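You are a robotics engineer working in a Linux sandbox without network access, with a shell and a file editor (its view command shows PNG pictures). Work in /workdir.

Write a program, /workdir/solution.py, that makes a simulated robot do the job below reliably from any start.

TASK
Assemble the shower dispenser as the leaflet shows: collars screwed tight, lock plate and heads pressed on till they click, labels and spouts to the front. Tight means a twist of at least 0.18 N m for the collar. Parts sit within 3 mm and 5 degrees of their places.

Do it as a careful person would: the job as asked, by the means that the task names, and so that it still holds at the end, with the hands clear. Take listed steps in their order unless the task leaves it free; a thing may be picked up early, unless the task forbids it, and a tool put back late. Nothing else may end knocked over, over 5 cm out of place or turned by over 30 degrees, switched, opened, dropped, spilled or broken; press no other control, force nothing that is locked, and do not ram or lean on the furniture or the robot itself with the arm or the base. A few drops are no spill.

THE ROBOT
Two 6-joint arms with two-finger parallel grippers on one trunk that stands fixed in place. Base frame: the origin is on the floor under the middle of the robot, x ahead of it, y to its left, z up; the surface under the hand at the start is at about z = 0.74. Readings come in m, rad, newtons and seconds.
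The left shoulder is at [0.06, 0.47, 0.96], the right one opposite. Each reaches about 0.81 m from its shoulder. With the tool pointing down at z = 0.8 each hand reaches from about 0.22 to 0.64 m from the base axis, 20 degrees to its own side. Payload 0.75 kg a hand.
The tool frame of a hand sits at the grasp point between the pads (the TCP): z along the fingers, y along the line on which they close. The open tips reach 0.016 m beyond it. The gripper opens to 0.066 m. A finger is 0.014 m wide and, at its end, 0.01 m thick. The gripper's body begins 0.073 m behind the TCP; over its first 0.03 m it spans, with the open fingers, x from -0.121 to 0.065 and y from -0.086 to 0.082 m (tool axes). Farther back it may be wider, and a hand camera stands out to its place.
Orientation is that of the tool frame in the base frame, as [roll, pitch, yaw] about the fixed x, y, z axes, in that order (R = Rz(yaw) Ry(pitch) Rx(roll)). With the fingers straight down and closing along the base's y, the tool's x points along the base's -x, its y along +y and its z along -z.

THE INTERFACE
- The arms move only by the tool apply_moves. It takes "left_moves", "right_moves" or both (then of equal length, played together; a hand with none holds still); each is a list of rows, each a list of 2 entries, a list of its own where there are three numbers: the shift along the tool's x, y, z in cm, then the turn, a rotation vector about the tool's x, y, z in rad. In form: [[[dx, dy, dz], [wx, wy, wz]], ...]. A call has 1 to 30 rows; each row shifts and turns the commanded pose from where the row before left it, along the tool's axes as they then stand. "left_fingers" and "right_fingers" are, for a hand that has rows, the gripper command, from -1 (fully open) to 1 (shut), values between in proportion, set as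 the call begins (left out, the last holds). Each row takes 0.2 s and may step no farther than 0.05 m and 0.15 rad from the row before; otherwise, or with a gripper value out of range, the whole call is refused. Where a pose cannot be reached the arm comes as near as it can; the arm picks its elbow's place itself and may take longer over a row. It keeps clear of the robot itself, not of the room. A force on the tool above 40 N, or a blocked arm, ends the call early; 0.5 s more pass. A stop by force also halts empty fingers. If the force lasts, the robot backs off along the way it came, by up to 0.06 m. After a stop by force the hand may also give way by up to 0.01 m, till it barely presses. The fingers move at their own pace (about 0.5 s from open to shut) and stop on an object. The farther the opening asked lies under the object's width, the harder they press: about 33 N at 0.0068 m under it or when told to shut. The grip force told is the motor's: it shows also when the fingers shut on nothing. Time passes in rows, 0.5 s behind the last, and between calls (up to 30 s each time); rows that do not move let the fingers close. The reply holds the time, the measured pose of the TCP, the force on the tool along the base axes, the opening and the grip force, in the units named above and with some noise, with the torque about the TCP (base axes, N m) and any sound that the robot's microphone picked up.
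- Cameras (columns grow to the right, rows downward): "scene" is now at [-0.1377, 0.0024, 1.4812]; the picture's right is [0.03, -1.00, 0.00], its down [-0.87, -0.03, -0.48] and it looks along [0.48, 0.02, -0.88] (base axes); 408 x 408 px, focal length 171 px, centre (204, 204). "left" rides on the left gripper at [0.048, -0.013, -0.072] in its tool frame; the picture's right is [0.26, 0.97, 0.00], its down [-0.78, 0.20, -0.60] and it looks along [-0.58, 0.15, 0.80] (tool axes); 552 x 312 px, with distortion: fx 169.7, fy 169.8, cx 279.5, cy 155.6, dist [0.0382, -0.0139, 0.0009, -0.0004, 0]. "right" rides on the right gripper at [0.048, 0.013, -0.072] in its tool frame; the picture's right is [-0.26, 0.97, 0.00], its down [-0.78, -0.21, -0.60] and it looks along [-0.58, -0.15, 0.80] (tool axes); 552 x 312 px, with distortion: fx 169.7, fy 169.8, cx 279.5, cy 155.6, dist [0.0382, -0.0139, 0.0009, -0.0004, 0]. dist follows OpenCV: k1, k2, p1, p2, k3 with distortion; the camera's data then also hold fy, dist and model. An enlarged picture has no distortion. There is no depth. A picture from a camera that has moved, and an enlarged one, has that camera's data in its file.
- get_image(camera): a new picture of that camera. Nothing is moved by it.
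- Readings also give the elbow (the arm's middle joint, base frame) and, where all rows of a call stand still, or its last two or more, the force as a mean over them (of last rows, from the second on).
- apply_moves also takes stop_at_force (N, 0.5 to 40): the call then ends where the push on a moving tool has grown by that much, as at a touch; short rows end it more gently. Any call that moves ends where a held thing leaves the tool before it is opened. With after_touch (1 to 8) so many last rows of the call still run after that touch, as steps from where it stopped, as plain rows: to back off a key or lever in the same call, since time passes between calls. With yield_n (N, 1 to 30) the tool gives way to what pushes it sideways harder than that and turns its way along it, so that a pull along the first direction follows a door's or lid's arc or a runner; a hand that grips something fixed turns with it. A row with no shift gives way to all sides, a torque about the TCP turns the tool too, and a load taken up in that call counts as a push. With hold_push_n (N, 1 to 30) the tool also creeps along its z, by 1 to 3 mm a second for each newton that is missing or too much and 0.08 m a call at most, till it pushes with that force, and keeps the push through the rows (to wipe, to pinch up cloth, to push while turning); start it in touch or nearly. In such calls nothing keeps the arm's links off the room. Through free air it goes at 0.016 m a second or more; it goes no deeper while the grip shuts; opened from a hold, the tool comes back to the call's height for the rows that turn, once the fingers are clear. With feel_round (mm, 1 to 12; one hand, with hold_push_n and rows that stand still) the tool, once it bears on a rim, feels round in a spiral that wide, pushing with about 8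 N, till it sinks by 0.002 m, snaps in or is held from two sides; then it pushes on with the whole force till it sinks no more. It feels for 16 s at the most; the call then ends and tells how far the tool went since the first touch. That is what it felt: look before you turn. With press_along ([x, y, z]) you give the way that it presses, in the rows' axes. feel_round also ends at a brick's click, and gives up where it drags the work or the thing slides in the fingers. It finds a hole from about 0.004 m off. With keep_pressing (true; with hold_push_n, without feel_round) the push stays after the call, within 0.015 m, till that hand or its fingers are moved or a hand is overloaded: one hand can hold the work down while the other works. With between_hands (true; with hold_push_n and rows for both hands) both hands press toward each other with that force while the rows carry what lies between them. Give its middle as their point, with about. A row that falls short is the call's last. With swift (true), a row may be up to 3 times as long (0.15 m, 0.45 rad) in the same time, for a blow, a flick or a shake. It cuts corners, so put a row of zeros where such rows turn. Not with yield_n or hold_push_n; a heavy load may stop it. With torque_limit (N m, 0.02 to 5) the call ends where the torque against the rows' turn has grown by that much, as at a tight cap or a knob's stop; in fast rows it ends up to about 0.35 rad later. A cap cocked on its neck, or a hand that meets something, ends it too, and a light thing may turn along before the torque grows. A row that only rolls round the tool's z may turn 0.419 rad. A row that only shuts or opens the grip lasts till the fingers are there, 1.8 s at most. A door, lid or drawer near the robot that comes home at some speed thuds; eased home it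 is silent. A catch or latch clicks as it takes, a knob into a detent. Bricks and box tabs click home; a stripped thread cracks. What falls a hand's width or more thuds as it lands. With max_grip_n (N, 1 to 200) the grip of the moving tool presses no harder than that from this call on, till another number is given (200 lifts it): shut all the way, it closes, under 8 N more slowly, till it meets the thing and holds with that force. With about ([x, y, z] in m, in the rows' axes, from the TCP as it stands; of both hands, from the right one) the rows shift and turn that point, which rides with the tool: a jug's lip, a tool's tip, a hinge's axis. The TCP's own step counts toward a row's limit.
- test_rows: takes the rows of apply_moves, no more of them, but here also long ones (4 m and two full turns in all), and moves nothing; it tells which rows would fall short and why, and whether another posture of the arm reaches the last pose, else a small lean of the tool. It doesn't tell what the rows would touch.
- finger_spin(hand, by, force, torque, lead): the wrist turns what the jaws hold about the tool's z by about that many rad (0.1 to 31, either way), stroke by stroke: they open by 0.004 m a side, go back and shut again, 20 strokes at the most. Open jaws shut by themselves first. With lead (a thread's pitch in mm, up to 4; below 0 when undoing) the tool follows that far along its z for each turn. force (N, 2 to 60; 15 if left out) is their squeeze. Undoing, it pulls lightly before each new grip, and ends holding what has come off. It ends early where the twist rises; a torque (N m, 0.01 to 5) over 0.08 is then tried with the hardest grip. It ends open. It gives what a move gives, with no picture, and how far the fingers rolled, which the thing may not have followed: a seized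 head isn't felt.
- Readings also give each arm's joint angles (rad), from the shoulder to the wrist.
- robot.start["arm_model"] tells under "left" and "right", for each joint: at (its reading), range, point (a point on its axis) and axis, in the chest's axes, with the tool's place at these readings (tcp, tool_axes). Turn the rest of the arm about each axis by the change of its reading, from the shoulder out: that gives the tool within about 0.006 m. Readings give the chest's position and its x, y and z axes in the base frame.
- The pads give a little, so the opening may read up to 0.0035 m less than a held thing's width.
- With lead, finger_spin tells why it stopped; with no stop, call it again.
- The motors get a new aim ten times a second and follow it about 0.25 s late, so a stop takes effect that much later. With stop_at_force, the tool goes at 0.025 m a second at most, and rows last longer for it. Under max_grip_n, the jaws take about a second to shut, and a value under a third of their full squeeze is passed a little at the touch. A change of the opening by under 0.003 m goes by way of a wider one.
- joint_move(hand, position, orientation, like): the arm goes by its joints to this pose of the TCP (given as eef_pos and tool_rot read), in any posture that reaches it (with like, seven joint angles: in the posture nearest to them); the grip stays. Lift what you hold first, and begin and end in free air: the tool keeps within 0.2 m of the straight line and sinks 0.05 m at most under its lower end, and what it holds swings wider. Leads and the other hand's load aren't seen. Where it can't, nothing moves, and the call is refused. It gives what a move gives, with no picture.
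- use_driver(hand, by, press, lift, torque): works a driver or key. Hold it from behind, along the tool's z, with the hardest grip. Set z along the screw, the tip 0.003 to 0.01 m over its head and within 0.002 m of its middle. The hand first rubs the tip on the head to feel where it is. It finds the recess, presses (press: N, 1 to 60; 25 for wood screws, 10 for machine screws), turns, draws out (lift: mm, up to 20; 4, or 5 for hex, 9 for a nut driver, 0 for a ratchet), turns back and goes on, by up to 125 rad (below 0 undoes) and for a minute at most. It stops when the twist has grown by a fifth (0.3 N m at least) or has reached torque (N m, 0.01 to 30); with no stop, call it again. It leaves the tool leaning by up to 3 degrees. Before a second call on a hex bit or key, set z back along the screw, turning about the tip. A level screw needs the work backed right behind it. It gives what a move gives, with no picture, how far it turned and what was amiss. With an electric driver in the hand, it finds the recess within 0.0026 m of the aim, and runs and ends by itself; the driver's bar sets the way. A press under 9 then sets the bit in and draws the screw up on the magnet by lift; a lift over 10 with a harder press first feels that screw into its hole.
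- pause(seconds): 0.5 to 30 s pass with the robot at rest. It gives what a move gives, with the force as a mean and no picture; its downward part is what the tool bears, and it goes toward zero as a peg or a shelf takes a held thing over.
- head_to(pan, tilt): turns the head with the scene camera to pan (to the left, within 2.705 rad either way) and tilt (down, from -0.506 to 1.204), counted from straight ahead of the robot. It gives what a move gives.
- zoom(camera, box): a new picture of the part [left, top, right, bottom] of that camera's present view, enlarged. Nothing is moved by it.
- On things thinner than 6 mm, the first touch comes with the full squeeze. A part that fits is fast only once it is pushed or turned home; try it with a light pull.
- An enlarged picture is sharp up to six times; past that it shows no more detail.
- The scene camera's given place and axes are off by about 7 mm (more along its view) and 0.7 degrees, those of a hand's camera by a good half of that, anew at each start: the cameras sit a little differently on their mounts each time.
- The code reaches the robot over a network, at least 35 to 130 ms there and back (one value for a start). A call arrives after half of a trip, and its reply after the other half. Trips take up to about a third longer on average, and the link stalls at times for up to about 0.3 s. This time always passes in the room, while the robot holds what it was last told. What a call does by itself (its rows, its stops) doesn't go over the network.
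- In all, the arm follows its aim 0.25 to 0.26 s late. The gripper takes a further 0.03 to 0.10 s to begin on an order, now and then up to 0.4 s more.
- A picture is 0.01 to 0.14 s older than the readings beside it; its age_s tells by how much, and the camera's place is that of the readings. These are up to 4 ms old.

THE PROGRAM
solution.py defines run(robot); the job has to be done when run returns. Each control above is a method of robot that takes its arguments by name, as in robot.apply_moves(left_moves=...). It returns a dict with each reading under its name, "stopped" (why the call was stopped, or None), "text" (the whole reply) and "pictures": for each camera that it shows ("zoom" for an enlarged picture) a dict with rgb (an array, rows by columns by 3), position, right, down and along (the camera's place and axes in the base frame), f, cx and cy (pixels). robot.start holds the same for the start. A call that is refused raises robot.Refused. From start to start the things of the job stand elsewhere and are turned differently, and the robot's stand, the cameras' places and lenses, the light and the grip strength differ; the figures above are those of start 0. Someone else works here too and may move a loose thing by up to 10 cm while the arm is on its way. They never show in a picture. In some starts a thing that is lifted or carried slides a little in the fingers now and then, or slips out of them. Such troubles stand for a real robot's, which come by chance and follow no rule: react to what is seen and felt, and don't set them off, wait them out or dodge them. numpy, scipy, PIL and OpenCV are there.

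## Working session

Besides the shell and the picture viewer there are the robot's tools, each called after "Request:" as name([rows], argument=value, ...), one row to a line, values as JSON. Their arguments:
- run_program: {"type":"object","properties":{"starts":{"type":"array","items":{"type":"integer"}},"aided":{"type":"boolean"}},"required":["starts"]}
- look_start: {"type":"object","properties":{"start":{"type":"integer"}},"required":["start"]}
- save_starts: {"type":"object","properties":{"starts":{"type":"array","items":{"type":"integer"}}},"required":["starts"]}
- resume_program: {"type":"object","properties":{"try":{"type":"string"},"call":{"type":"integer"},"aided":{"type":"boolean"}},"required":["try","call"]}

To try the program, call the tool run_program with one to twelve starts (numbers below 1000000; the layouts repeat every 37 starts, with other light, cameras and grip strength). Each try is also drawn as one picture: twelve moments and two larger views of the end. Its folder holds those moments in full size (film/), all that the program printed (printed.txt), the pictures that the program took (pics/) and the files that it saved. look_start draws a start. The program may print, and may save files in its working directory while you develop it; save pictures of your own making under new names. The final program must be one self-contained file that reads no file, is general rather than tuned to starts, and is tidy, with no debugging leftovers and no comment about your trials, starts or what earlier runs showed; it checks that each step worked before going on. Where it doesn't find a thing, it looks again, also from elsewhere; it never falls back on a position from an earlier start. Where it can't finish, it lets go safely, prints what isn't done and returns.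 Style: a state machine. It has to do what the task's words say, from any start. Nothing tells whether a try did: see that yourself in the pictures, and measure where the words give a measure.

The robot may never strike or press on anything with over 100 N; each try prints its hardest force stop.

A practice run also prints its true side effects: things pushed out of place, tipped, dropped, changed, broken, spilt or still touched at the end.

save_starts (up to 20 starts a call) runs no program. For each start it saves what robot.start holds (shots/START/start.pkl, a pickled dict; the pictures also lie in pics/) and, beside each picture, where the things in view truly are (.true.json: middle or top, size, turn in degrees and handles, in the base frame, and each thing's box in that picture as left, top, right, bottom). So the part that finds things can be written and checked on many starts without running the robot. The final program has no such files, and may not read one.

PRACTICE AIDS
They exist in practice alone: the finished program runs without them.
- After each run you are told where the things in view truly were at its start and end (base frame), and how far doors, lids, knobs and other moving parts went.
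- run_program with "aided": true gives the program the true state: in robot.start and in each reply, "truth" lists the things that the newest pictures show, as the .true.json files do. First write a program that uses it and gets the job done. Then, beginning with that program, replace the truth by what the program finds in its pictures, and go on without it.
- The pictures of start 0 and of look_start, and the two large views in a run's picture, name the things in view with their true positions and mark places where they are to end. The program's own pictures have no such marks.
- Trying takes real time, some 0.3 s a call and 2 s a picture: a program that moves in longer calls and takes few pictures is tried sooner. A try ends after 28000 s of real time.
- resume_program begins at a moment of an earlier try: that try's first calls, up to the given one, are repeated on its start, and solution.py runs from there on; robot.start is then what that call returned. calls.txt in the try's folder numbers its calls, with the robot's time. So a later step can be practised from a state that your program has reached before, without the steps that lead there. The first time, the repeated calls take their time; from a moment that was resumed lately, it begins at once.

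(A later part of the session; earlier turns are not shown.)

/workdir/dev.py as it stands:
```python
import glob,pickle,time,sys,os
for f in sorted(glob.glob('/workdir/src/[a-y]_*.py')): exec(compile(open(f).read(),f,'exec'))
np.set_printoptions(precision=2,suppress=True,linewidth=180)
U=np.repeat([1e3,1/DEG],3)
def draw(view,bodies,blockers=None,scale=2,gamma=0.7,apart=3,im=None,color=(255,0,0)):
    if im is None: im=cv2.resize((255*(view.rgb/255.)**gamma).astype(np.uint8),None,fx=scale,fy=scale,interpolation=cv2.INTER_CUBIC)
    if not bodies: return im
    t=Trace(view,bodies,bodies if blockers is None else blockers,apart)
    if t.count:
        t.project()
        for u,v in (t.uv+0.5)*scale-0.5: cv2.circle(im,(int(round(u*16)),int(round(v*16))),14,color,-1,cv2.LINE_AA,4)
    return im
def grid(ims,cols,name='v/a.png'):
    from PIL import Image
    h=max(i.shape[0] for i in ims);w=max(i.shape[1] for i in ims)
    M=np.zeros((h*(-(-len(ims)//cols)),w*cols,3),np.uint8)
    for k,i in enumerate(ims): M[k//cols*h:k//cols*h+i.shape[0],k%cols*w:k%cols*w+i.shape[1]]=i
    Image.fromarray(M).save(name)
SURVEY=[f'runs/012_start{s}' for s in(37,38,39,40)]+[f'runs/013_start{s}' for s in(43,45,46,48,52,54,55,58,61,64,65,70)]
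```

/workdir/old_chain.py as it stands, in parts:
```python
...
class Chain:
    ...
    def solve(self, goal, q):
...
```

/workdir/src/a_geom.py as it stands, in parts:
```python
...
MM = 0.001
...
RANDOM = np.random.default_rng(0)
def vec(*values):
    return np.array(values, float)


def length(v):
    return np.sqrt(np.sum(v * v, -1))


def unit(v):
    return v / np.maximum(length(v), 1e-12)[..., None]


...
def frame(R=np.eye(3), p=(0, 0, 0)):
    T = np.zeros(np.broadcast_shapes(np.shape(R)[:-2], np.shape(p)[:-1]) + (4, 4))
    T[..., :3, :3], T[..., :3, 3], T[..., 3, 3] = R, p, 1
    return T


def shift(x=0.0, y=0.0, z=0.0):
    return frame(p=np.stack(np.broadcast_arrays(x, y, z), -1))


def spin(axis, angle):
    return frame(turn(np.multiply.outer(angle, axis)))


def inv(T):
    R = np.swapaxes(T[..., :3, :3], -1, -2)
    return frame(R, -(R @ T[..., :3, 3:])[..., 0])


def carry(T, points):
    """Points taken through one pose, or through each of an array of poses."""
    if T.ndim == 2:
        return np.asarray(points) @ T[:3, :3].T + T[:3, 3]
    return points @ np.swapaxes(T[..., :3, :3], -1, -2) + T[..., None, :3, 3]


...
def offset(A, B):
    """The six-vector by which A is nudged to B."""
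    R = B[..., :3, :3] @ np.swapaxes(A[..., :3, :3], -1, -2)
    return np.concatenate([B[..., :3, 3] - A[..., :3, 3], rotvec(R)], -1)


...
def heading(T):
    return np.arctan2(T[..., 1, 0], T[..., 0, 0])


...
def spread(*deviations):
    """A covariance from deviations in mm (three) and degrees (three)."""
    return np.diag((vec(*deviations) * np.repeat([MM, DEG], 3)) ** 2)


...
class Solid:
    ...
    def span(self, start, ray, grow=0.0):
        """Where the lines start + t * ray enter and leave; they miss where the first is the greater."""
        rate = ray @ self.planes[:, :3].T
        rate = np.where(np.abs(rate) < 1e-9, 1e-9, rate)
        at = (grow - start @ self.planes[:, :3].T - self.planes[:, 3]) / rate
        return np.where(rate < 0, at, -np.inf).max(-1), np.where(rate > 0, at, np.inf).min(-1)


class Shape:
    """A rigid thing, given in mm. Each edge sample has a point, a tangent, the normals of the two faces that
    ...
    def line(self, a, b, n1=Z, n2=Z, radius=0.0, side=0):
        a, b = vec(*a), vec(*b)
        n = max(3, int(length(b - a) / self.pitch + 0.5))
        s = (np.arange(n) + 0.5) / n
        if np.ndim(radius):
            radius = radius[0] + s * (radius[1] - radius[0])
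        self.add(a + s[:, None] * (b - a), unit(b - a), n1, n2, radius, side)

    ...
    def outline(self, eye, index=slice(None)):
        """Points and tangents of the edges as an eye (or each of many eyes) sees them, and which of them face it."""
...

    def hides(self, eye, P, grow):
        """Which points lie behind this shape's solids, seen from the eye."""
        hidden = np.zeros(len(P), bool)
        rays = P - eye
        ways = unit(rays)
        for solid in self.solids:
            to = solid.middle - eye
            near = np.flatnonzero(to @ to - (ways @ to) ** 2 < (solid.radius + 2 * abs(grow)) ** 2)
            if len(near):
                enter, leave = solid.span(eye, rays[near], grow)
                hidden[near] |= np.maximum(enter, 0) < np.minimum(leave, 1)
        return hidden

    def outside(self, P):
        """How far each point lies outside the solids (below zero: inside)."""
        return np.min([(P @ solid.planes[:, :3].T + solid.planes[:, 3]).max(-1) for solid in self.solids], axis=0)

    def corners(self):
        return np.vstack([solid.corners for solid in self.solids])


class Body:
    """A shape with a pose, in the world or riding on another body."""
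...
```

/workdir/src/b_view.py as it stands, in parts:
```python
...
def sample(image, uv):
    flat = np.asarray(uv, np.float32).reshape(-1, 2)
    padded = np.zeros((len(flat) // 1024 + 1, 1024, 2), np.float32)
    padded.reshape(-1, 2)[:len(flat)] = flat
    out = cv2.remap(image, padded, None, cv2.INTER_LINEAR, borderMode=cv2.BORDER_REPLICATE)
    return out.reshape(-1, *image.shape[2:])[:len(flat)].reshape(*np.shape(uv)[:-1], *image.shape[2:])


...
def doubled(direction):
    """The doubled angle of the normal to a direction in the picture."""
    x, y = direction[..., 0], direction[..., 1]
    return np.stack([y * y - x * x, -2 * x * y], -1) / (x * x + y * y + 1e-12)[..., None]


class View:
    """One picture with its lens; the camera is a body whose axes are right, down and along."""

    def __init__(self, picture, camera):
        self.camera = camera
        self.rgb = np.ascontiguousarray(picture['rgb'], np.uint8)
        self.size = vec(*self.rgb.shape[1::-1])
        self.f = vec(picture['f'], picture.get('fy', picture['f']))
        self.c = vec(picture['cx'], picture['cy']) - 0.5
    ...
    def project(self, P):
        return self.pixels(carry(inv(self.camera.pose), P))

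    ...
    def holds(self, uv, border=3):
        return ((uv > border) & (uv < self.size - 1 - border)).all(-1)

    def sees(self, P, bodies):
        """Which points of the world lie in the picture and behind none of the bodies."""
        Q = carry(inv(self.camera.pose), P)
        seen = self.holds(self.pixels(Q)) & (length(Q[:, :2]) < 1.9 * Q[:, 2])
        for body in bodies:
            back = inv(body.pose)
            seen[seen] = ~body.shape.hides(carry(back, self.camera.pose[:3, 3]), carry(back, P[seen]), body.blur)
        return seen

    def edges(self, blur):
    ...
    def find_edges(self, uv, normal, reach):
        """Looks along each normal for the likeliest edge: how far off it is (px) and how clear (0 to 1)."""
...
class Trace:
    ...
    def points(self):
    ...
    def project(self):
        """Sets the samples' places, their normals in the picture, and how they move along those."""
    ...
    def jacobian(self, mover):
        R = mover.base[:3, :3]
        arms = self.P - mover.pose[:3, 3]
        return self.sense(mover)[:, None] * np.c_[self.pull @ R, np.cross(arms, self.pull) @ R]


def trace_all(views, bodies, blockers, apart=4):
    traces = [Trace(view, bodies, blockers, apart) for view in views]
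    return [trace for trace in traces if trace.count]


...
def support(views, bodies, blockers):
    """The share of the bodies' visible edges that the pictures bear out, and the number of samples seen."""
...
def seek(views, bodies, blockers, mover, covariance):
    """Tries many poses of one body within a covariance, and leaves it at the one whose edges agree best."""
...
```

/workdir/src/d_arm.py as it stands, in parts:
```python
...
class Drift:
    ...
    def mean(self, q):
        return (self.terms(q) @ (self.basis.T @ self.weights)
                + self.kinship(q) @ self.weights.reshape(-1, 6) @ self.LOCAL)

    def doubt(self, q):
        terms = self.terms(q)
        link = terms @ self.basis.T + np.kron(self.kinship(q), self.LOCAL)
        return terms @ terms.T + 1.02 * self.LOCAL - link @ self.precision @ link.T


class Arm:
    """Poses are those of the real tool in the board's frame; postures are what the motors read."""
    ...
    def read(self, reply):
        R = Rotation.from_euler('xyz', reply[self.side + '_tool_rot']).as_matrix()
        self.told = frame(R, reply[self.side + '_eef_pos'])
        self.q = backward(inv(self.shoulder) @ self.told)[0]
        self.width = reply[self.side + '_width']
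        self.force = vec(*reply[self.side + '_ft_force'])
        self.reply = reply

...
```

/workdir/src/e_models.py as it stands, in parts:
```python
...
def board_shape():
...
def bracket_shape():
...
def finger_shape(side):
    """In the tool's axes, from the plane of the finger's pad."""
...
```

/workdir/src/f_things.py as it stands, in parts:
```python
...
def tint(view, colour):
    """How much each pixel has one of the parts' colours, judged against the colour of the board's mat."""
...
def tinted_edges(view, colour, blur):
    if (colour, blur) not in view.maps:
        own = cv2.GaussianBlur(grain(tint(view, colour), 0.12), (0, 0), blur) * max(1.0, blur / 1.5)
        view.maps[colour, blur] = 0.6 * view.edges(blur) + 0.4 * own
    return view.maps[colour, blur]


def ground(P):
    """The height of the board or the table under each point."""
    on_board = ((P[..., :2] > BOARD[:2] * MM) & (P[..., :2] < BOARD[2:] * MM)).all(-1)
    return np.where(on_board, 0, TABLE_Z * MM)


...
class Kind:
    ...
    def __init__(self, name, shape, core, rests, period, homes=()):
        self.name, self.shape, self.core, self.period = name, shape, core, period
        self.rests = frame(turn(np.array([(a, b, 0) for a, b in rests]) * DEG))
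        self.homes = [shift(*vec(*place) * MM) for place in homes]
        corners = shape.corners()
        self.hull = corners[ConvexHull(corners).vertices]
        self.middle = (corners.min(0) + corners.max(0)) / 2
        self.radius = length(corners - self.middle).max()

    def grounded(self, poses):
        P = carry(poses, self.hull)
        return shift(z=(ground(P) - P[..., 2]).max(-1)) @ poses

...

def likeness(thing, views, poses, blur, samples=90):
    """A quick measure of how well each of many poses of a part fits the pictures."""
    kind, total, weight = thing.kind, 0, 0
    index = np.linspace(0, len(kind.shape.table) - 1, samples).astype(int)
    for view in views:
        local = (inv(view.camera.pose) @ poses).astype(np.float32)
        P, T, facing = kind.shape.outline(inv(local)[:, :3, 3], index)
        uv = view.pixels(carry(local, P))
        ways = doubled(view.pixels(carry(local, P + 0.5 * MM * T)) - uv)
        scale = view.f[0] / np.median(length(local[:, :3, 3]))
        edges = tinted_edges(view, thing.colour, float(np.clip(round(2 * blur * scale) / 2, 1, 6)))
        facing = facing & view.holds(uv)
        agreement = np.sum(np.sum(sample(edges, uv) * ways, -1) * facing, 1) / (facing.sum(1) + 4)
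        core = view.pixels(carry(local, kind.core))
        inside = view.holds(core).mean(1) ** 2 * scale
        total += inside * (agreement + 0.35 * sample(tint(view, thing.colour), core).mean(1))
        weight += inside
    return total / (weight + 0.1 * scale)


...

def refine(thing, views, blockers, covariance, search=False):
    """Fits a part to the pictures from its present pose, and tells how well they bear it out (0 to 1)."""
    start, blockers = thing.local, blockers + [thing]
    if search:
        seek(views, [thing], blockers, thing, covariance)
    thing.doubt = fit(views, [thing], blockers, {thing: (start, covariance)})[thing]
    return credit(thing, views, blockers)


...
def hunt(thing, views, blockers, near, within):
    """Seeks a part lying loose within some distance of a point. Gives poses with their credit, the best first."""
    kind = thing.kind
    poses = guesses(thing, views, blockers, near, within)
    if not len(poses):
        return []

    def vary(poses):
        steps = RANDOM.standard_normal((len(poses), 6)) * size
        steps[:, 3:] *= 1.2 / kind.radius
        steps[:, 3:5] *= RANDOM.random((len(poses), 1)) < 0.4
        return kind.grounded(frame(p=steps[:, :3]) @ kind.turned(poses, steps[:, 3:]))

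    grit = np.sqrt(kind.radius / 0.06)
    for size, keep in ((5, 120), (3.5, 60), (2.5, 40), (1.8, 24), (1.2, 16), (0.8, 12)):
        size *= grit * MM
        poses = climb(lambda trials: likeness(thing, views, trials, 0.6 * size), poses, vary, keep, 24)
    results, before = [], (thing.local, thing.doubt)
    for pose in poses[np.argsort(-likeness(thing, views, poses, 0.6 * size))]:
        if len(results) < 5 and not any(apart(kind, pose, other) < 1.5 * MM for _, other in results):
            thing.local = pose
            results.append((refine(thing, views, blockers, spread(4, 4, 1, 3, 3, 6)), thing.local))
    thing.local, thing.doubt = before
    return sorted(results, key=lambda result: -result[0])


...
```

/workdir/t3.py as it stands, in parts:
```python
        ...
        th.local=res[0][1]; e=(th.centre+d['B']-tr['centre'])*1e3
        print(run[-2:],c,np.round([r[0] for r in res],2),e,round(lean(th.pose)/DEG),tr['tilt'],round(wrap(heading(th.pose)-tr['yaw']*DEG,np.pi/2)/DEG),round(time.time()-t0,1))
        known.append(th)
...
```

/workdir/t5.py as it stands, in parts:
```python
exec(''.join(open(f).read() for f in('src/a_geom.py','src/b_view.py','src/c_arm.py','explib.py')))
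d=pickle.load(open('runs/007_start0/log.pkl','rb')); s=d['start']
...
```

View /workdir/v/a.png

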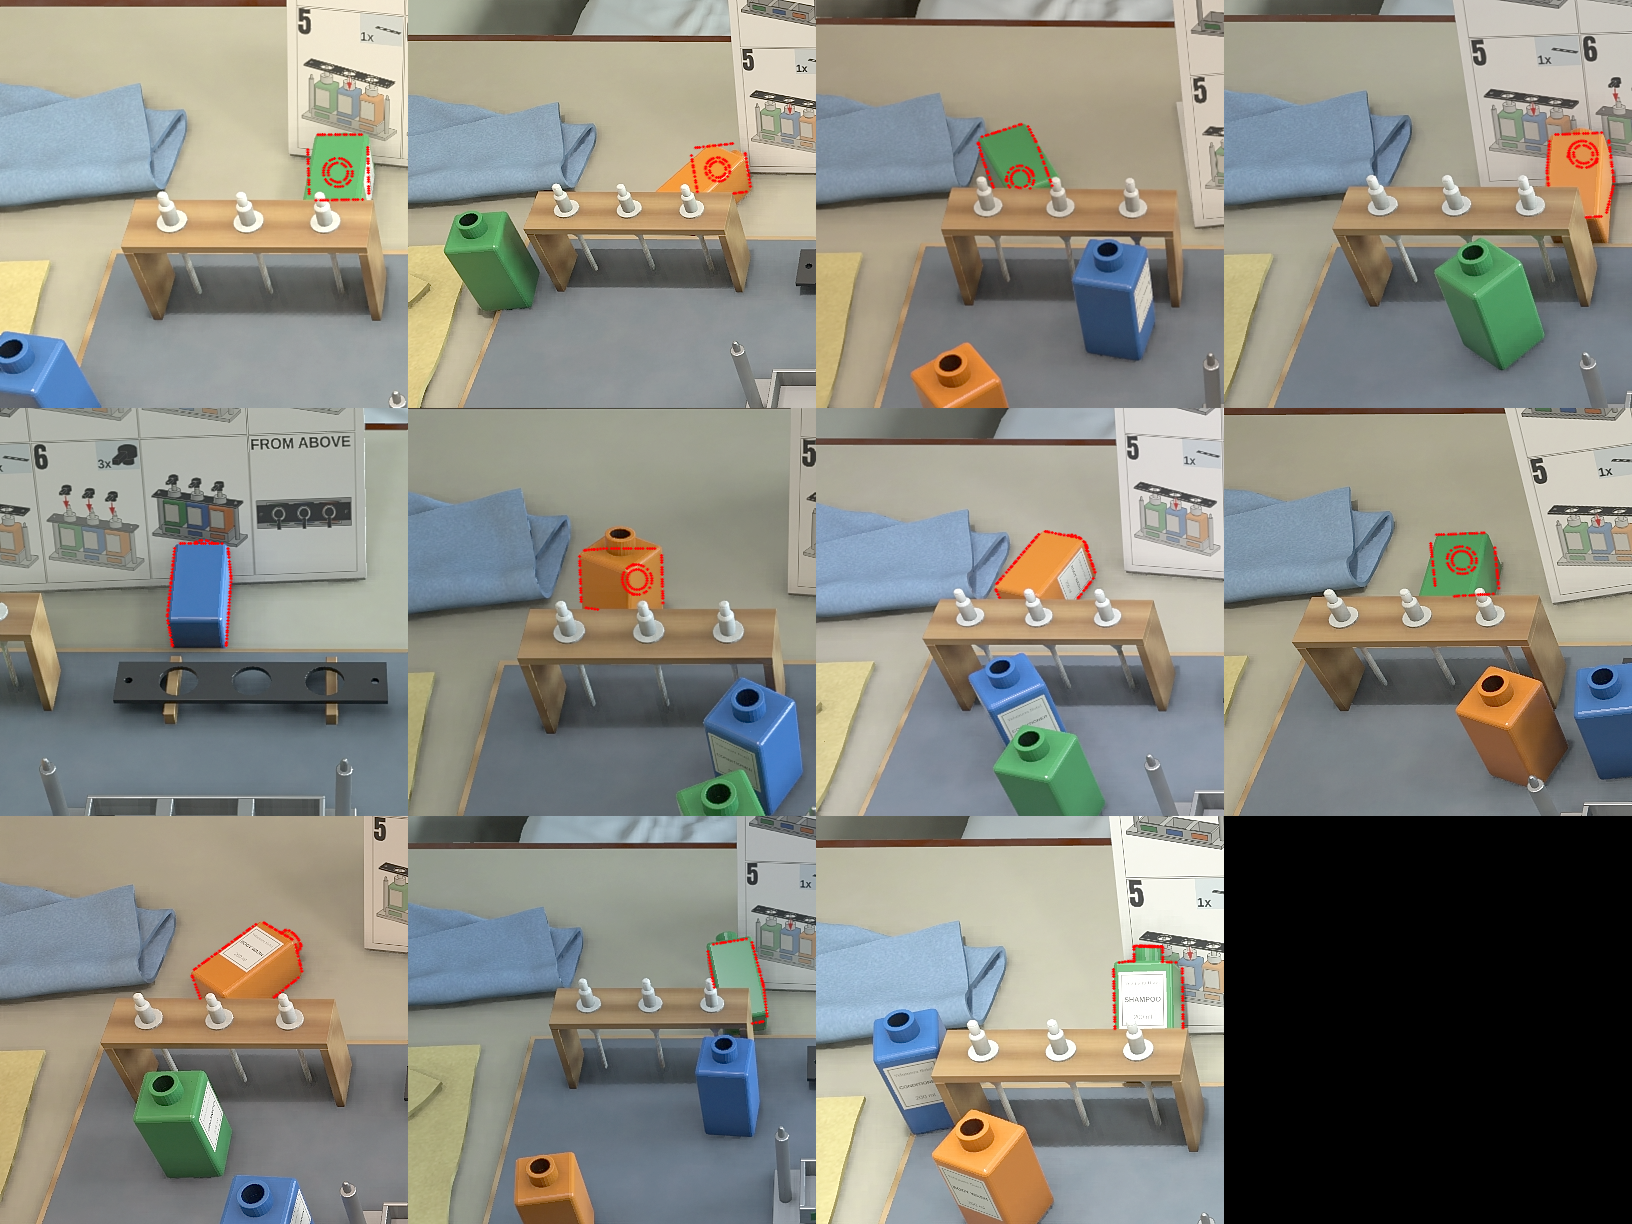

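```bash
cd /workdir && python3 - <<'E'
import re
s=open('src/f_things.py').read()
a=s.index('def likeness'); b=s.index('def refine')
s=s[:a]+'''class Clues:
    """What one view tells of a part within some distance of a point: how far off the known bodies are at each
    pixel, and the rays through pixels of the part's colour that those do not account for."""

    def __init__(self, view, thing, blockers, near, within):
        self.view, self.thing = view, thing
        self.eye = view.camera.pose[:3, 3]
        v, u = np.mgrid[1:view.rgb.shape[0]:3, 1:view.rgb.shape[1]:3]
        rays = view.rays(np.c_[u.ravel(), v.ravel()])
        far = np.min([body.shape.ranges(carry(inv(body.pose), self.eye), rays @ body.pose[:3, :3], body.blur)
                      for body in blockers], 0)
        self.far = cv2.erode(far.reshape(u.shape).astype(np.float32), np.ones((3, 3))) + 8 * MM
        way = (thing.kind.middle[2] / 2 + 5 * MM - self.eye[2]) / np.minimum(rays[:, 2], -0.05)
        close = length((self.eye + rays * way[:, None] - near)[:, :2]) < within
        free = self.far.ravel() > way - thing.kind.radius / 2
        self.rays = rays[close & free & (tint(view, thing.colour)[v, u].ravel() > 0.5)]
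        self.some = self.rays[RANDOM.permutation(len(self.rays))[:40]]

    def shown(self, Q):
        uv = self.view.pixels(Q)
        return uv, self.view.holds(uv) & (length(Q) < sample(self.far, (uv - 1) / 3))

    def guesses(self, count):
        """Resting poses that put some point of the part's core on one of the rays."""
        kind = self.thing.kind
        rays = RANDOM.choice(self.rays, count)
        rest = spin(Z, RANDOM.uniform(-np.pi, np.pi, count)) @ RANDOM.choice(kind.rests, count)
        anchor = (rest[:, :3, :3] @ RANDOM.choice(kind.core, count)[..., None])[..., 0]
        height = anchor[:, 2] - carry(rest, kind.hull)[..., 2].min(1)
        for floor in (0, None):
            floor = ground(spots) if floor is None else floor
            spots = self.eye + rays * ((height + floor - self.eye[2]) / np.minimum(rays[:, 2], -0.05))[:, None]
        return kind.grounded(frame(p=spots - anchor) @ rest)

    def colouring(self, poses):
        """How far the part has its colour at each pose and covers the rays, and how much the view counts."""
        kind, view = self.thing.kind, self.view
        uv, shown = self.shown(carry(inv(view.camera.pose) @ poses, kind.core))
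        colour = np.sum(sample(tint(view, self.thing.colour), uv) * shown, 1) / (shown.sum(1) + 0.7)
        ends = (kind.bounds - carry(inv(poses), self.eye[None]))[:, :, None] / (self.some @ poses[:, :3, :3] + 1e-9)[:, None]
        covered = np.sum(ends.min(1).max(2) < ends.max(1).min(2), 1) / (len(self.some) + 1)
        return 0.3 * colour + 0.4 * covered, view.holds(uv).mean(1) ** 2 * view.f[0] / length(poses[:, :3, 3] - self.eye)

    def edging(self, poses, blur):
        """How well the picture's edges run along the part's at each pose."""
        shape, view = self.thing.shape, self.view
        local = (inv(view.camera.pose) @ poses).astype(np.float32)
        P, T, facing = shape.outline(inv(local)[:, :3, 3], np.linspace(0, len(shape.table) - 1, 110).astype(int))
        uv, shown = self.shown(carry(local, P))
        ways = doubled(view.pixels(carry(local, P + 0.5 * MM * T)) - uv)
        pixels = blur * view.f[0] / np.median(length(local[:, :3, 3]))
        edges = tinted_edges(view, self.thing.colour, float(np.clip(round(2 * pixels) / 2, 1, 6)))
        shown &= facing
        return np.sum(np.sum(sample(edges, uv) * ways, -1) * shown, 1) / (0.7 * shown.sum(1) + 0.3 * facing.sum(1) + 3)


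def likeness(clues, poses, blur=None):
    """A quick measure of how well each of many poses fits the pictures: by colour, and with a blur (m) by edges."""
    total, weights = np.zeros((2, len(poses)))
    for clue in clues:
        merit, weight = clue.colouring(poses)
        some = np.flatnonzero(weight)
        if blur and len(some):
            merit[some] += clue.edging(poses[some], blur)
        total += merit * weight
        weights += weight
    return total / (weights + 0.05 * weights.max() + 1e-9)


'''+s[b:]
s=s.replace('''    poses = guesses(thing, views, blockers, near, within)
    if not len(poses):
        return []
''','''    clues = [Clues(view, thing, blockers, near, within) for view in views]
    most = max(len(clue.rays) for clue in clues)
    if most < 3:
        return []
    clues = [clue for clue in clues if len(clue.rays) > 0.1 * most]
    poses = np.concatenate([clue.guesses(int(4000 * len(clue.rays) / most)) for clue in clues])
    poses = poses[np.argsort(-likeness(clues, poses) - 0.15 * RANDOM.random(len(poses)))[:2500]]
''').replace('likeness(thing, views, ','likeness(clues, ')
s=s.replace('''        self.middle = (corners.min(0) + corners.max(0)) / 2
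''','''        self.bounds = np.array([corners.min(0), corners.max(0)])
        self.middle = self.bounds.mean(0)
''')
open('src/f_things.py','w').write(s)
s=open('src/a_geom.py').read()
a=s.index('    def hides'); b=s.index('    def outside')
s=s[:a]+'''    def ranges(self, eye, rays, grow):
        """How far each ray from an eye goes till it meets one of the solids, grown by so much."""
        far = np.full(len(rays), 9.0)
        for solid in self.solids:
            to = solid.middle - eye
            near = np.flatnonzero(to @ to - (rays @ to) ** 2 < (solid.radius + 2 * abs(grow)) ** 2)
            if len(near):
                enter, leave = solid.span(eye, rays[near], grow)
                far[near] = np.minimum(far[near], np.where(np.maximum(enter, 0) < leave, enter, 9.0))
        return far

'''+s[b:]
open('src/a_geom.py','w').write(s)
s=open('src/b_view.py').read()
s=s.replace('''        for body in bodies:
            back = inv(body.pose)
            seen[seen] = ~body.shape.hides(carry(back, self.camera.pose[:3, 3]), carry(back, P[seen]), body.blur)
        return seen
''','''        eye = self.camera.pose[:3, 3]
        seen[seen] = length(P[seen] - eye) < ranges(bodies, eye, unit(P[seen] - eye))
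        return seen
''').replace('''class View:''','''def ranges(bodies, eye, rays):
    """How far each ray from an eye goes till it meets one of the bodies."""
    far = np.full(len(rays), 9.0)
    for body in bodies:
        pose = body.pose
        far = np.minimum(far, body.shape.ranges((eye - pose[:3, 3]) @ pose[:3, :3], rays @ pose[:3, :3], body.blur))
    return far


class View:''')
open('src/b_view.py','w').write(s)
s=open('src/f_things.py').read()
s=s.replace('''        far = np.min([body.shape.ranges(carry(inv(body.pose), self.eye), rays @ body.pose[:3, :3], body.blur)
                      for body in blockers], 0)
        self.far = cv2.erode(far.reshape(u.shape).astype(np.float32), np.ones((3, 3))) + 8 * MM
''','''        far = ranges(blockers, self.eye, rays).reshape(u.shape).astype(np.float32)
        self.far = cv2.erode(far, np.ones((3, 3))) + 8 * MM
''').replace('''        for floor in (0, None):
            floor = ground(spots) if floor is None else floor
            spots = self.eye + rays * ((height + floor - self.eye[2]) / np.minimum(rays[:, 2], -0.05))[:, None]
''','''        spots = np.zeros((count, 3))
        for _ in range(2):
            spots = self.eye + rays * ((height + ground(spots) - self.eye[2]) / np.minimum(rays[:, 2], -0.05))[:, None]
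''')
open('src/f_things.py','w').write(s)
E
sed -i 's/^        print(run\[-2:\],c,np.round/        if tr["tilt"] or length(e)>3: print(run[-2:],c,np.round/' t3.py; python3 t3.py
```

```text
37 green [0.7  0.69 0.42 0.35 0.29] [ 1.45  0.79 -1.64] 90 90 -23 2.6
39 orange [0.78 0.77 0.69 0.67 0.65] [-4.56 -2.85  5.1 ] 92 90 31 4.2
40 green [0.61 0.61 0.59 0.47 0.38] [ 1.13  1.34 -1.28] 90 90 0 1.8
43 orange [0.79 0.71 0.69 0.63 0.62] [ 5.77  1.09 -2.63] 78 75 0 4.2
45 blue [0.79 0.78 0.76 0.75 0.74] [-0.67 -0.3   2.62] 90 82 1 2.3
46 orange [0.75 0.75 0.74 0.53 0.42] [ 0.33 -0.16  0.  ] 15 15 0 1.5
48 orange [0.73 0.64 0.52 0.46 0.28] [ 2.13  0.66 -0.32] 91 90 1 2.2
54 green [0.71 0.68 0.67 0.64 0.64] [-13.36  -0.38  -0.91] 89 90 0 2.4
55 orange [0.66 0.61 0.61 0.61 0.52] [-1.41 -1.08  1.81] 92 90 2 1.2
58 green [0.63 0.62 0.58 0.57 0.55] [ 5.62 -0.69 -4.09] 76 64 -4 3.9
65 green [0.71 0.67 0.66 0.66 0.63] [-1.23 -0.64  2.05] 46 51 -1 3.4
```

```bash
cd /workdir && cat > t4.py <<'E'
from dev import *
SC=pickle.load(open('SC.pkl','rb'))
board=Body(board_shape()); bracket=Body(bracket_shape()); fixed=[board,bracket]
plate=Body(PLATE.shape,PLATE.homes[0]); pumps=[Body(PUMP.shape,h) for h in PUMP.homes]; fixed+=[plate]+pumps
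class R: pass
ims=[]; OUT={}
for run in SURVEY:
    d=pickle.load(open(run+'/log.pkl','rb')); robot=R(); robot.start=d['start']
    told=View(d['log'][0]['pic'],None).told
    Wb=told@inv(SC[run]); Wb=frame(p=told[:3,3])@spin(Z,heading(Wb))@frame(p=-SC[run][:3,3])
    for h in('left','right'):
        arm=Arm(robot,h); arm.mount=inv(Wb)@arm.shoulder
        L=[l for l in d['log'] if l['cam']==h]
        tool=Body(); cam=Body(parent=tool); F=[Body(finger_shape(s),parent=tool,blur=1.0*MM) for s in(-1,1)]
        def setup(l):
            arm.read(l['read']); tool.local=arm.pose()
            for f,s in zip(F,(-1,1)): f.local=shift(y=s*arm.width/2)
            return View(l['pic'],cam)
        v=setup(L[0]); C0=inv(arm.told)@v.told; cam.local=C0; cov=spread(3.5,3.5,3.5,.6,.6,.6); t0=time.time()
        for f in F: f.blur=-.3*MM
        v1=setup(L[1]); seek([v],F,F,cam,cov); seek([v1],F,F,cam,cov*.04)
        cov=fit([v,v1],F,F,{cam:(C0,cov)})[cam]; s1=support([v1],F,F); e1=offset(C0,cam.local)*U
        v2=setup(L[2]); cov=fit([v2],F,F,{cam:(cam.local,cov)})[cam]
        print(run[-2:],h,e1,offset(C0,cam.local)*U,np.sqrt(np.diag(cov))*U,round(s1[0],2),round(support([v2],F,F)[0],2))
        if len(ims)<4: setup(L[1]); ims.append(draw(v1,F,scale=1,gamma=.5)); setup(L[2]);ims.append(draw(v2,F,scale=1,gamma=.5))
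        for f in F: f.blur=2*MM
        for l in L:
            if l['tag']!='look': continue
            v=setup(l); T0=tool.local; dv=arm.drift.doubt(arm.q); t0=time.time()
            seek([v],fixed,fixed+F,tool,dv); cov=fit([v],fixed,fixed+F,{tool:(T0,4*dv)})[tool]; s=support([v],fixed,fixed+F)
            print('     ',offset(T0,tool.local)*U,np.sqrt(np.diag(cov))*U,round(s[0],2),s[1],round(time.time()-t0,1))
            OUT[run,h,l['read']['time']]=(tool.local,cam.local,s[0],cov,arm.q,arm.mount)
            if s[0]<.55 and len(ims)<12 or len(ims)<6: ims.append(draw(v,fixed,fixed+F,scale=1))
grid(ims,3); pickle.dump(OUT,open('HL.pkl','wb'))
E
python3 t4.py > t4.out; head -40 t4.out; awk 'NF>0 && /^   /{print $(NF-2)}' t4.out | sort -n | tr '\n' ' '; grep -v '^  ' t4.out | awk '{print $(NF-1),$NF}' | tr '\n' ';'
```

```text
37 left [-0.49 -0.66  0.5   0.81 -1.05 -0.28] [-0.6  -0.64  0.35  0.79 -0.93 -0.26] [0.25 0.28 0.27 0.14 0.23 0.13] 0.82 0.87
      [  4.36   3.23 -11.98   0.26  -0.27  -0.86] [0.42 0.23 0.33 0.06 0.13 0.04] 0.65 536 0.3
      [  2.89   2.88 -11.72   0.26  -0.51  -0.8 ] [0.27 0.18 0.11 0.04 0.08 0.03] 0.7 1003 0.3
      [-0.67 -1.53 -0.44 -0.23  0.04 -0.63] [15.43 17.54 26.83  3.52  3.25  3.99] 0.1 4 0.1
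37 right [-2.09  0.18 -0.14 -0.4  -1.47 -0.24] [-2.11 -0.08 -0.32 -0.46 -1.39 -0.37] [0.25 0.27 0.26 0.14 0.22 0.12] 0.85 0.88
      [  0.6    2.35 -13.3   -4.25   0.09   1.8 ] [1.19 0.76 0.47 0.21 0.43 0.09] 0.64 138 0.2
      [  6.71   1.52 -13.65  -4.28  -1.58   1.94] [0.34 0.2  0.26 0.04 0.09 0.04] 0.63 825 0.3
      [  6.07   4.76 -13.89  -3.91  -0.94   1.07] [0.7  0.22 0.29 0.04 0.22 0.02] 0.73 555 0.2
38 left [-0.45 -2.96 -0.3   0.79 -1.05  0.32] [-0.54 -3.   -0.42  0.75 -0.95  0.32] [0.26 0.27 0.28 0.14 0.23 0.12] 0.86 0.92
      [ -2.77 -13.37  -2.35  -0.44   3.29   0.74] [0.4  0.21 0.32 0.05 0.11 0.03] 0.7 545 0.3
      [-3.88 -9.05 -2.23  0.87  2.78  0.28] [0.22 0.13 0.11 0.04 0.07 0.02] 0.72 1035 0.4
      [ -0.86  -1.47 -12.5   -4.18   3.32   0.32] [ 0.76  1.65 25.1   1.41  0.81  0.5 ] 0.8 46 0.1
38 right [ 2.78 -0.94 -2.18 -0.34 -1.36 -0.04] [ 2.75 -1.13 -2.33 -0.38 -1.29 -0.14] [0.27 0.29 0.28 0.14 0.23 0.13] 0.86 0.91
      [ -9.96  -4.02 -25.52   1.51  -0.42  -1.7 ] [0.95 0.44 0.37 0.1  0.38 0.07] 0.48 277 0.3
      [ -9.71 -20.47  -3.8   -1.24   1.53  -2.83] [0.27 0.17 0.22 0.03 0.08 0.03] 0.6 861 0.3
      [ -7.22 -21.47  -6.66  -0.68   2.38  -3.01] [0.43 0.2  0.2  0.03 0.14 0.02] 0.69 693 0.3
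39 left [-2.86  4.54 -1.03  0.32 -1.61  0.07] [-2.87  4.65 -1.16  0.34 -1.55  0.13] [0.25 0.24 0.25 0.13 0.22 0.11] 0.84 0.79
      [-6.    3.34 -6.58  0.36  1.91 -2.74] [0.52 0.24 0.31 0.07 0.16 0.04] 0.7 448 0.3
      [-4.37  5.35 -5.98  1.5   1.3  -2.7 ] [0.27 0.17 0.11 0.04 0.08 0.03] 0.71 921 0.3
      [-4.65  0.64 -5.4   0.4   2.57 -2.49] [ 0.97  3.1  24.3   1.1   0.75  0.71] 0.79 27 0.1
39 right [-5.16 -0.54  4.47 -0.5  -1.7  -0.25] [-5.13 -0.86  4.32 -0.61 -1.67 -0.39] [0.23 0.27 0.25 0.15 0.22 0.12] 0.85 0.87
      [-6.86  6.18 -0.17 -0.74  2.94  1.52] [1.41 0.68 0.87 0.24 0.5  0.14] 0.64 147 0.2
      [-7.46 -0.54 -4.28 -0.74  0.97  2.34] [0.23 0.16 0.22 0.03 0.07 0.03] 0.58 920 0.3
      [-8.65  0.12 -6.31 -1.13  1.46  2.1 ] [0.94 0.26 0.38 0.05 0.29 0.03] 0.66 464 0.2
40 left [ 0.87 -0.08 -0.44  0.56 -1.11  0.03] [ 0.79  0.03 -0.61  0.56 -1.    0.1 ] [0.26 0.28 0.28 0.14 0.23 0.13] 0.81 0.87
      [-3.19 -2.67  1.7  -2.29  2.58 -1.15] [0.39 0.19 0.3  0.05 0.11 0.03] 0.7 584 0.3
      [-3.8  -0.41  1.95 -1.23  2.37 -1.35] [0.22 0.14 0.14 0.04 0.07 0.02] 0.67 985 0.4
      [-3.79 -3.05 -1.   -2.4   2.48 -0.88] [0.63 0.52 0.52 0.18 0.21 0.17] 0.78 216 0.2
40 right [-2.68  1.47  3.44 -0.59 -1.53  0.06] [-2.62  1.06  3.25 -0.72 -1.48 -0.12] [0.24 0.26 0.26 0.14 0.22 0.12] 0.79 0.86
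      [-1.49 -0.62  6.94 -2.83  1.19  3.54] [1.2  0.7  0.57 0.2  0.42 0.08] 0.62 161 0.3
      [-1.55 -3.79  1.07 -2.62 -1.44  4.27] [0.3  0.18 0.25 0.04 0.09 0.04] 0.55 870 0.4
      [-3.41 -0.5   1.28 -3.28 -1.06  3.68] [0.8  0.23 0.33 0.05 0.26 0.03] 0.61 529 0.3
43 left [ 0.17 -0.35 -5.38  0.65 -1.42  0.42] [ 0.16 -0.08 -5.53  0.72 -1.36  0.55] [0.27 0.3  0.28 0.14 0.23 0.13] 0.83 0.88
      [ 2.1  -3.48 -4.67 -1.09  1.98 -1.88] [0.43 0.22 0.31 0.06 0.13 0.03] 0.72 524 0.3
      [ 3.07 -1.73 -4.37  0.09  1.68 -1.68] [0.23 0.14 0.11 0.04 0.07 0.02] 0.71 960 0.4
      [ 1.48 -3.96 -5.83 -0.91  2.11 -1.49] [0.62 0.52 0.65 0.19 0.21 0.16] 0.8 189 0.2
43 right [ 5.35  0.4   1.31 -0.59 -0.87  0.22] [ 5.15  0.84  1.24 -0.42 -0.77  0.4 ] [0.26 0.3  0.3  0.14 0.24 0.14] 0.85 0.85
      [ 0.57 -1.07 -4.01  1.59 -1.75  1.54] [0.91 0.35 0.36 0.08 0.32 0.06] 0.58 322 0.3
      [ 3.5  -1.22 -4.43  1.51 -0.73  1.96] [0.23 0.18 0.25 0.04 0.07 0.03] 0.55 883 0.3
      [ 1.89  0.74 -4.13  1.22 -0.08  2.12] [0.31 0.28 0.17 0.04 0.09 0.03] 0.51 615 0.3
0.0 0.0 0.0 0.0 0.0 0.0 0.1 0.37 0.48 0.49 0.51 0.51 0.54 0.54 0.55 0.55 0.56 0.57 0.58 0.58 0.58 0.58 0.58 0.58 0.58 0.59 0.59 0.59 0.6 0.6 0.6 0.6 0.61 0.61 0.62 0.62 0.62 0.62 0.63 0.63 0.63 0.63 0.63 0.64 0.64 0.64 0.65 0.65 0.66 0.66 0.66 0.66 0.66 0.66 0.67 0.67 0.68 0.68 0.69 0.69 0.69 0.69 0.7 0.7 0.7 0.7 0.7 0.7 0.71 0.71 0.71 0.71 0.71 0.72 0.72 0.72 0.72 0.72 0.73 0.73 0.73 0.73 0.73 0.73 0.74 0.74 0.75 0.75 0.75 0.77 0.78 0.78 0.79 0.8 0.8 0.86 0.82 0.87;0.85 0.88;0.86 0.92;0.86 0.91;0.84 0.79;0.85 0.87;0.81 0.87;0.79 0.86;0.83 0.88;0.85 0.85;0.85 0.9;0.89 0.87;0.9 0.89;0.83 0.82;0.83 0.84;0.83 0.89;0.85 0.87;0.85 0.91;0.8 0.87;0.87 0.9;0.82 0.88;0.81 0.89;0.85 0.87;0.87 0.84;0.85 0.88;0.87 0.85;0.83 0.9;0.84 0.91;0.85 0.91;0.9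 0.91;0.85 0.91;0.79 0.89;
```

View /workdir/v/a.png

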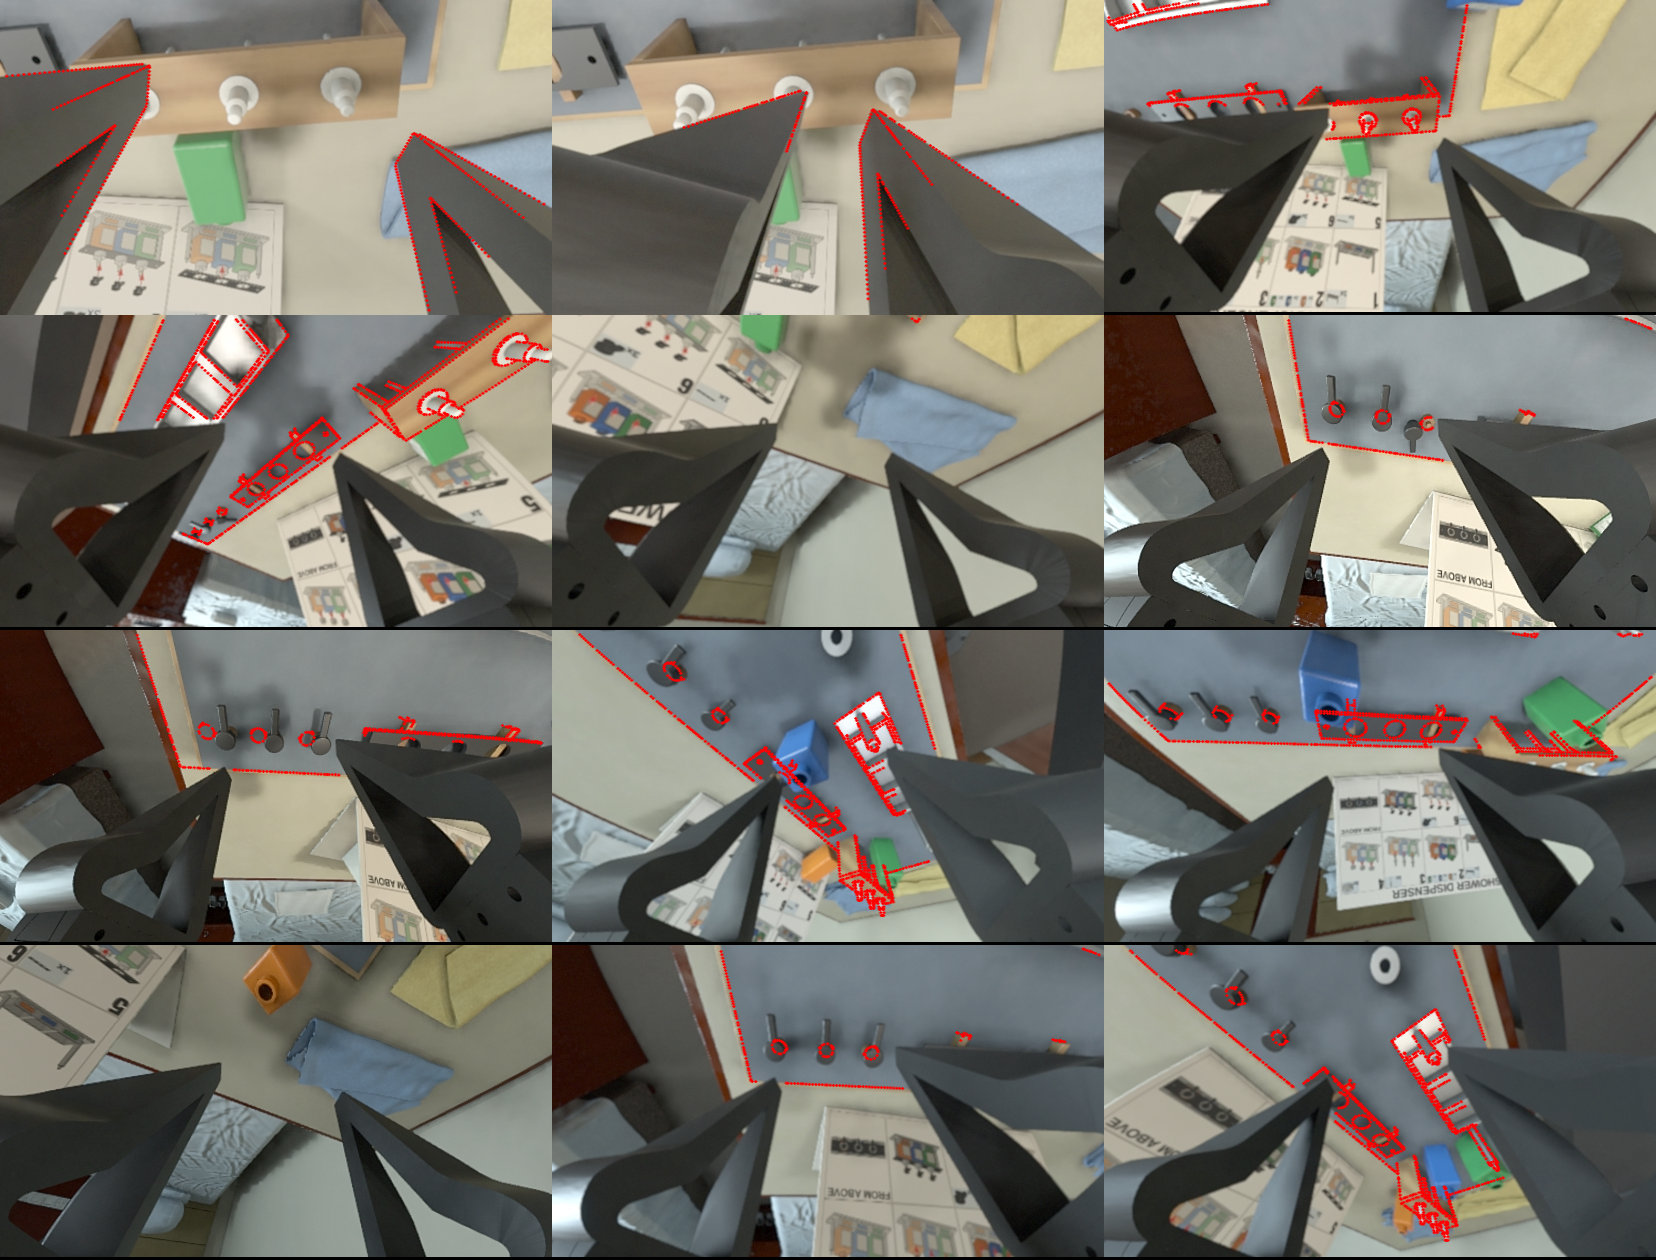

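```bash
cd /workdir && cat >> dev.py <<'E'
def schur(views,bodies,blockers,priors,variants,reach=.4,scale_b=.15):
    """variants: list of dict old_shape->new_shape (1e-3 step). returns A,b on params"""
    n=6*len(priors); m=len(variants); A=np.zeros((n+m,n+m)); b=np.zeros(n+m)
    if n:
        A[:n,:n]=block_diag(*[np.linalg.inv(c) for _,c in priors.values()])
        b[:n]=A[:n,:n]@np.concatenate([offset(body.local,p) for body,(p,_) in priors.items()])
    for tr in trace_all(views,bodies,blockers):
        tr.project(); scale=length(tr.pull)*MM; window=np.clip(reach*(scale+1.5),1.3,9)
        off,clear=tr.view.find_edges(tr.uv,tr.normal,window); w=clear/(1+(2*off/window)**2)**2
        w/=.4**2+np.bincount(tr.edge,w)[tr.edge]*(.2**2+(scale_b*scale)**2)
        cols=[]
        for var in variants:
            old=[x.shape for x in bodies]
            if not any(s in var for s in old): cols.append(np.zeros(tr.count)); continue
            for x in bodies: x.shape=var.get(x.shape,x.shape)
            cols.append(np.sum((tr.points()[0]-tr.P)*tr.pull,1)/1e-2)
            for x,s in zip(bodies,old): x.shape=s
        J=np.hstack([tr.jacobian(x) for x in priors]+[np.array(cols).T]); A+=J.T@(J*w[:,None]); b+=J.T@(w*off)
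    if not n: return A,b
    K=np.linalg.solve(A[:n,:n],A[:n,n:]).T
    return A[n:,n:]-K@A[:n,n:],b[n:]-K@b[:n]
E
cat > t5.py <<'E'
from dev import *
G=dict(a0=5.3,a1=15.2,y0=.5,y1=3.4,b0=2.,b1=18.1,za=-3.,ya=1.85,h1=5.5)
def fs(g,side):
    s=Shape(1.0); inner, back, flank = -side * Y, unit(vec(0, 50 * side, 16.1)), unit(vec(50, 0, 12.1))
    s.pitch=1.03
    for k in (-1, 1):
        s.line((g['a0'] * k, g['y0'] * side, 16), (g['a1'] * k, g['y1'] * side, -25), inner, flank * (k, 1, 1))
        s.line((g['a0'] * k, g['b0'] * side, 16), (g['a1'] * k, g['b1'] * side, -25), back, flank * (k, 1, 1))
        s.line((0, (g['y0']+(g['y1']-g['y0'])*(16-g['za'])/41) * side, g['za']), (g['h1'] * k, g['y1'] * side, -25), inner, inner)
    s.line((-g['a0'], g['y0'] * side, 16), (g['a0'], g['y0'] * side, 16), inner, Z)
    s.solid([(k*x,side*y,z) for x,ys,z in((g['a0'],(g['y0'],g['b0']),16),(g['a1'],(g['y1'],g['b1']),-25)) for y in ys for k in(-1,1)])
    return s
del G['ya']
class R: pass
HL=pickle.load(open('HL.pkl','rb')); PR=[]
for run in SURVEY:
    d=pickle.load(open(run+'/log.pkl','rb')); robot=R(); robot.start=d['start']
    for h in('left','right'):
        arm=Arm(robot,h); L=[l for l in d['log'] if l['cam']==h]; cam=Body(local=HL[run,h,L[0]['read']['time']][1])
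        arm.read(L[0]['read']); C0=inv(arm.told)@View(L[0]['pic'],None).told
        PR.append((h,cam,C0,[(View(l['pic'],cam),l['read'][h+'_width']) for l in L[1:3]]))
print([p[3][0][1] for p in PR[:8]],[p[3][1][1] for p in PR[:8]])
for it in range(8):
    S={s:fs(G,s) for s in(-1,1)}; var=[{S[s]:fs({**G,k:G[k]+1e-2},s) for s in S} for k in G]
    A=np.eye(len(G))*1.;b=np.zeros(len(G)); E=[]
    for h,cam,C0,VW in PR:
        prior=(C0,spread(3,3,3,.25,.25,.25))
        for v,w in VW:
            F=[Body(S[s],shift(y=s*w/2)) for s in S]
            fit([v],F,F,{cam:prior},(.7,.5,.4)); a,c=schur([v],F,F,{cam:prior},var); A+=a;b+=c; E.append(offset(C0,cam.local)*U)
    for k,x in zip(G,np.linalg.solve(A,b)): G[k]+=x
    E=np.array(E).reshape(-1,2,2,6)
    print({k:round(float(v),2) for k,v in G.items()})
print(E.mean(0),E.std(0),(E[:,:,0]-E[:,:,1]).std(0))
E
python3 t5.py
```

```text
[0.066, 0.0661, 0.0659, 0.0662, 0.0661, 0.0657, 0.0659, 0.0659] [0.0159, 0.0159, 0.0161, 0.0159, 0.0162, 0.0157, 0.0158, 0.0157]
{'a0': 5.44, 'a1': 15.04, 'y0': 0.58, 'y1': 3.28, 'b0': 2.3, 'b1': 18.02, 'za': -2.88, 'h1': 5.42}
{'a0': 5.54, 'a1': 14.93, 'y0': 0.6, 'y1': 3.18, 'b0': 2.2, 'b1': 18.03, 'za': -2.91, 'h1': 5.4}
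{'a0': 5.57, 'a1': 14.86, 'y0': 0.59, 'y1': 3.11, 'b0': 2.09, 'b1': 18.05, 'za': -2.95, 'h1': 5.39}
{'a0': 5.59, 'a1': 14.84, 'y0': 0.59, 'y1': 3.09, 'b0': 2.03, 'b1': 18.07, 'za': -2.99, 'h1': 5.4}
{'a0': 5.6, 'a1': 14.82, 'y0': 0.57, 'y1': 3.05, 'b0': 1.98, 'b1': 18.07, 'za': -2.99, 'h1': 5.4}
{'a0': 5.59, 'a1': 14.81, 'y0': 0.57, 'y1': 3.03, 'b0': 1.95, 'b1': 18.07, 'za': -3.01, 'h1': 5.4}
{'a0': 5.58, 'a1': 14.79, 'y0': 0.54, 'y1': 2.98, 'b0': 1.92, 'b1': 18.06, 'za': -3.01, 'h1': 5.39}
{'a0': 5.57, 'a1': 14.78, 'y0': 0.52, 'y1': 2.96, 'b0': 1.9, 'b1': 18.05, 'za': -3.03, 'h1': 5.39}
[[[-1.2   0.43 -1.14  0.3  -0.14 -0.12]
  [-1.27  0.1  -1.32 -0.04 -0.01 -0.03]]

 [[-1.75 -0.02 -0.93 -0.25 -0.16  0.05]
  [-1.67  0.41 -1.53  0.04 -0.03  0.01]]] [[[1.41 1.98 3.62 0.14 0.07 0.14]
  [1.37 2.05 3.21 0.11 0.06 0.05]]

 [[3.25 1.57 3.93 0.14 0.08 0.17]
  [2.81 1.65 2.89 0.12 0.07 0.06]]] [[0.44 0.21 0.87 0.1  0.04 0.13]
 [0.63 0.23 1.48 0.12 0.03 0.14]]
```

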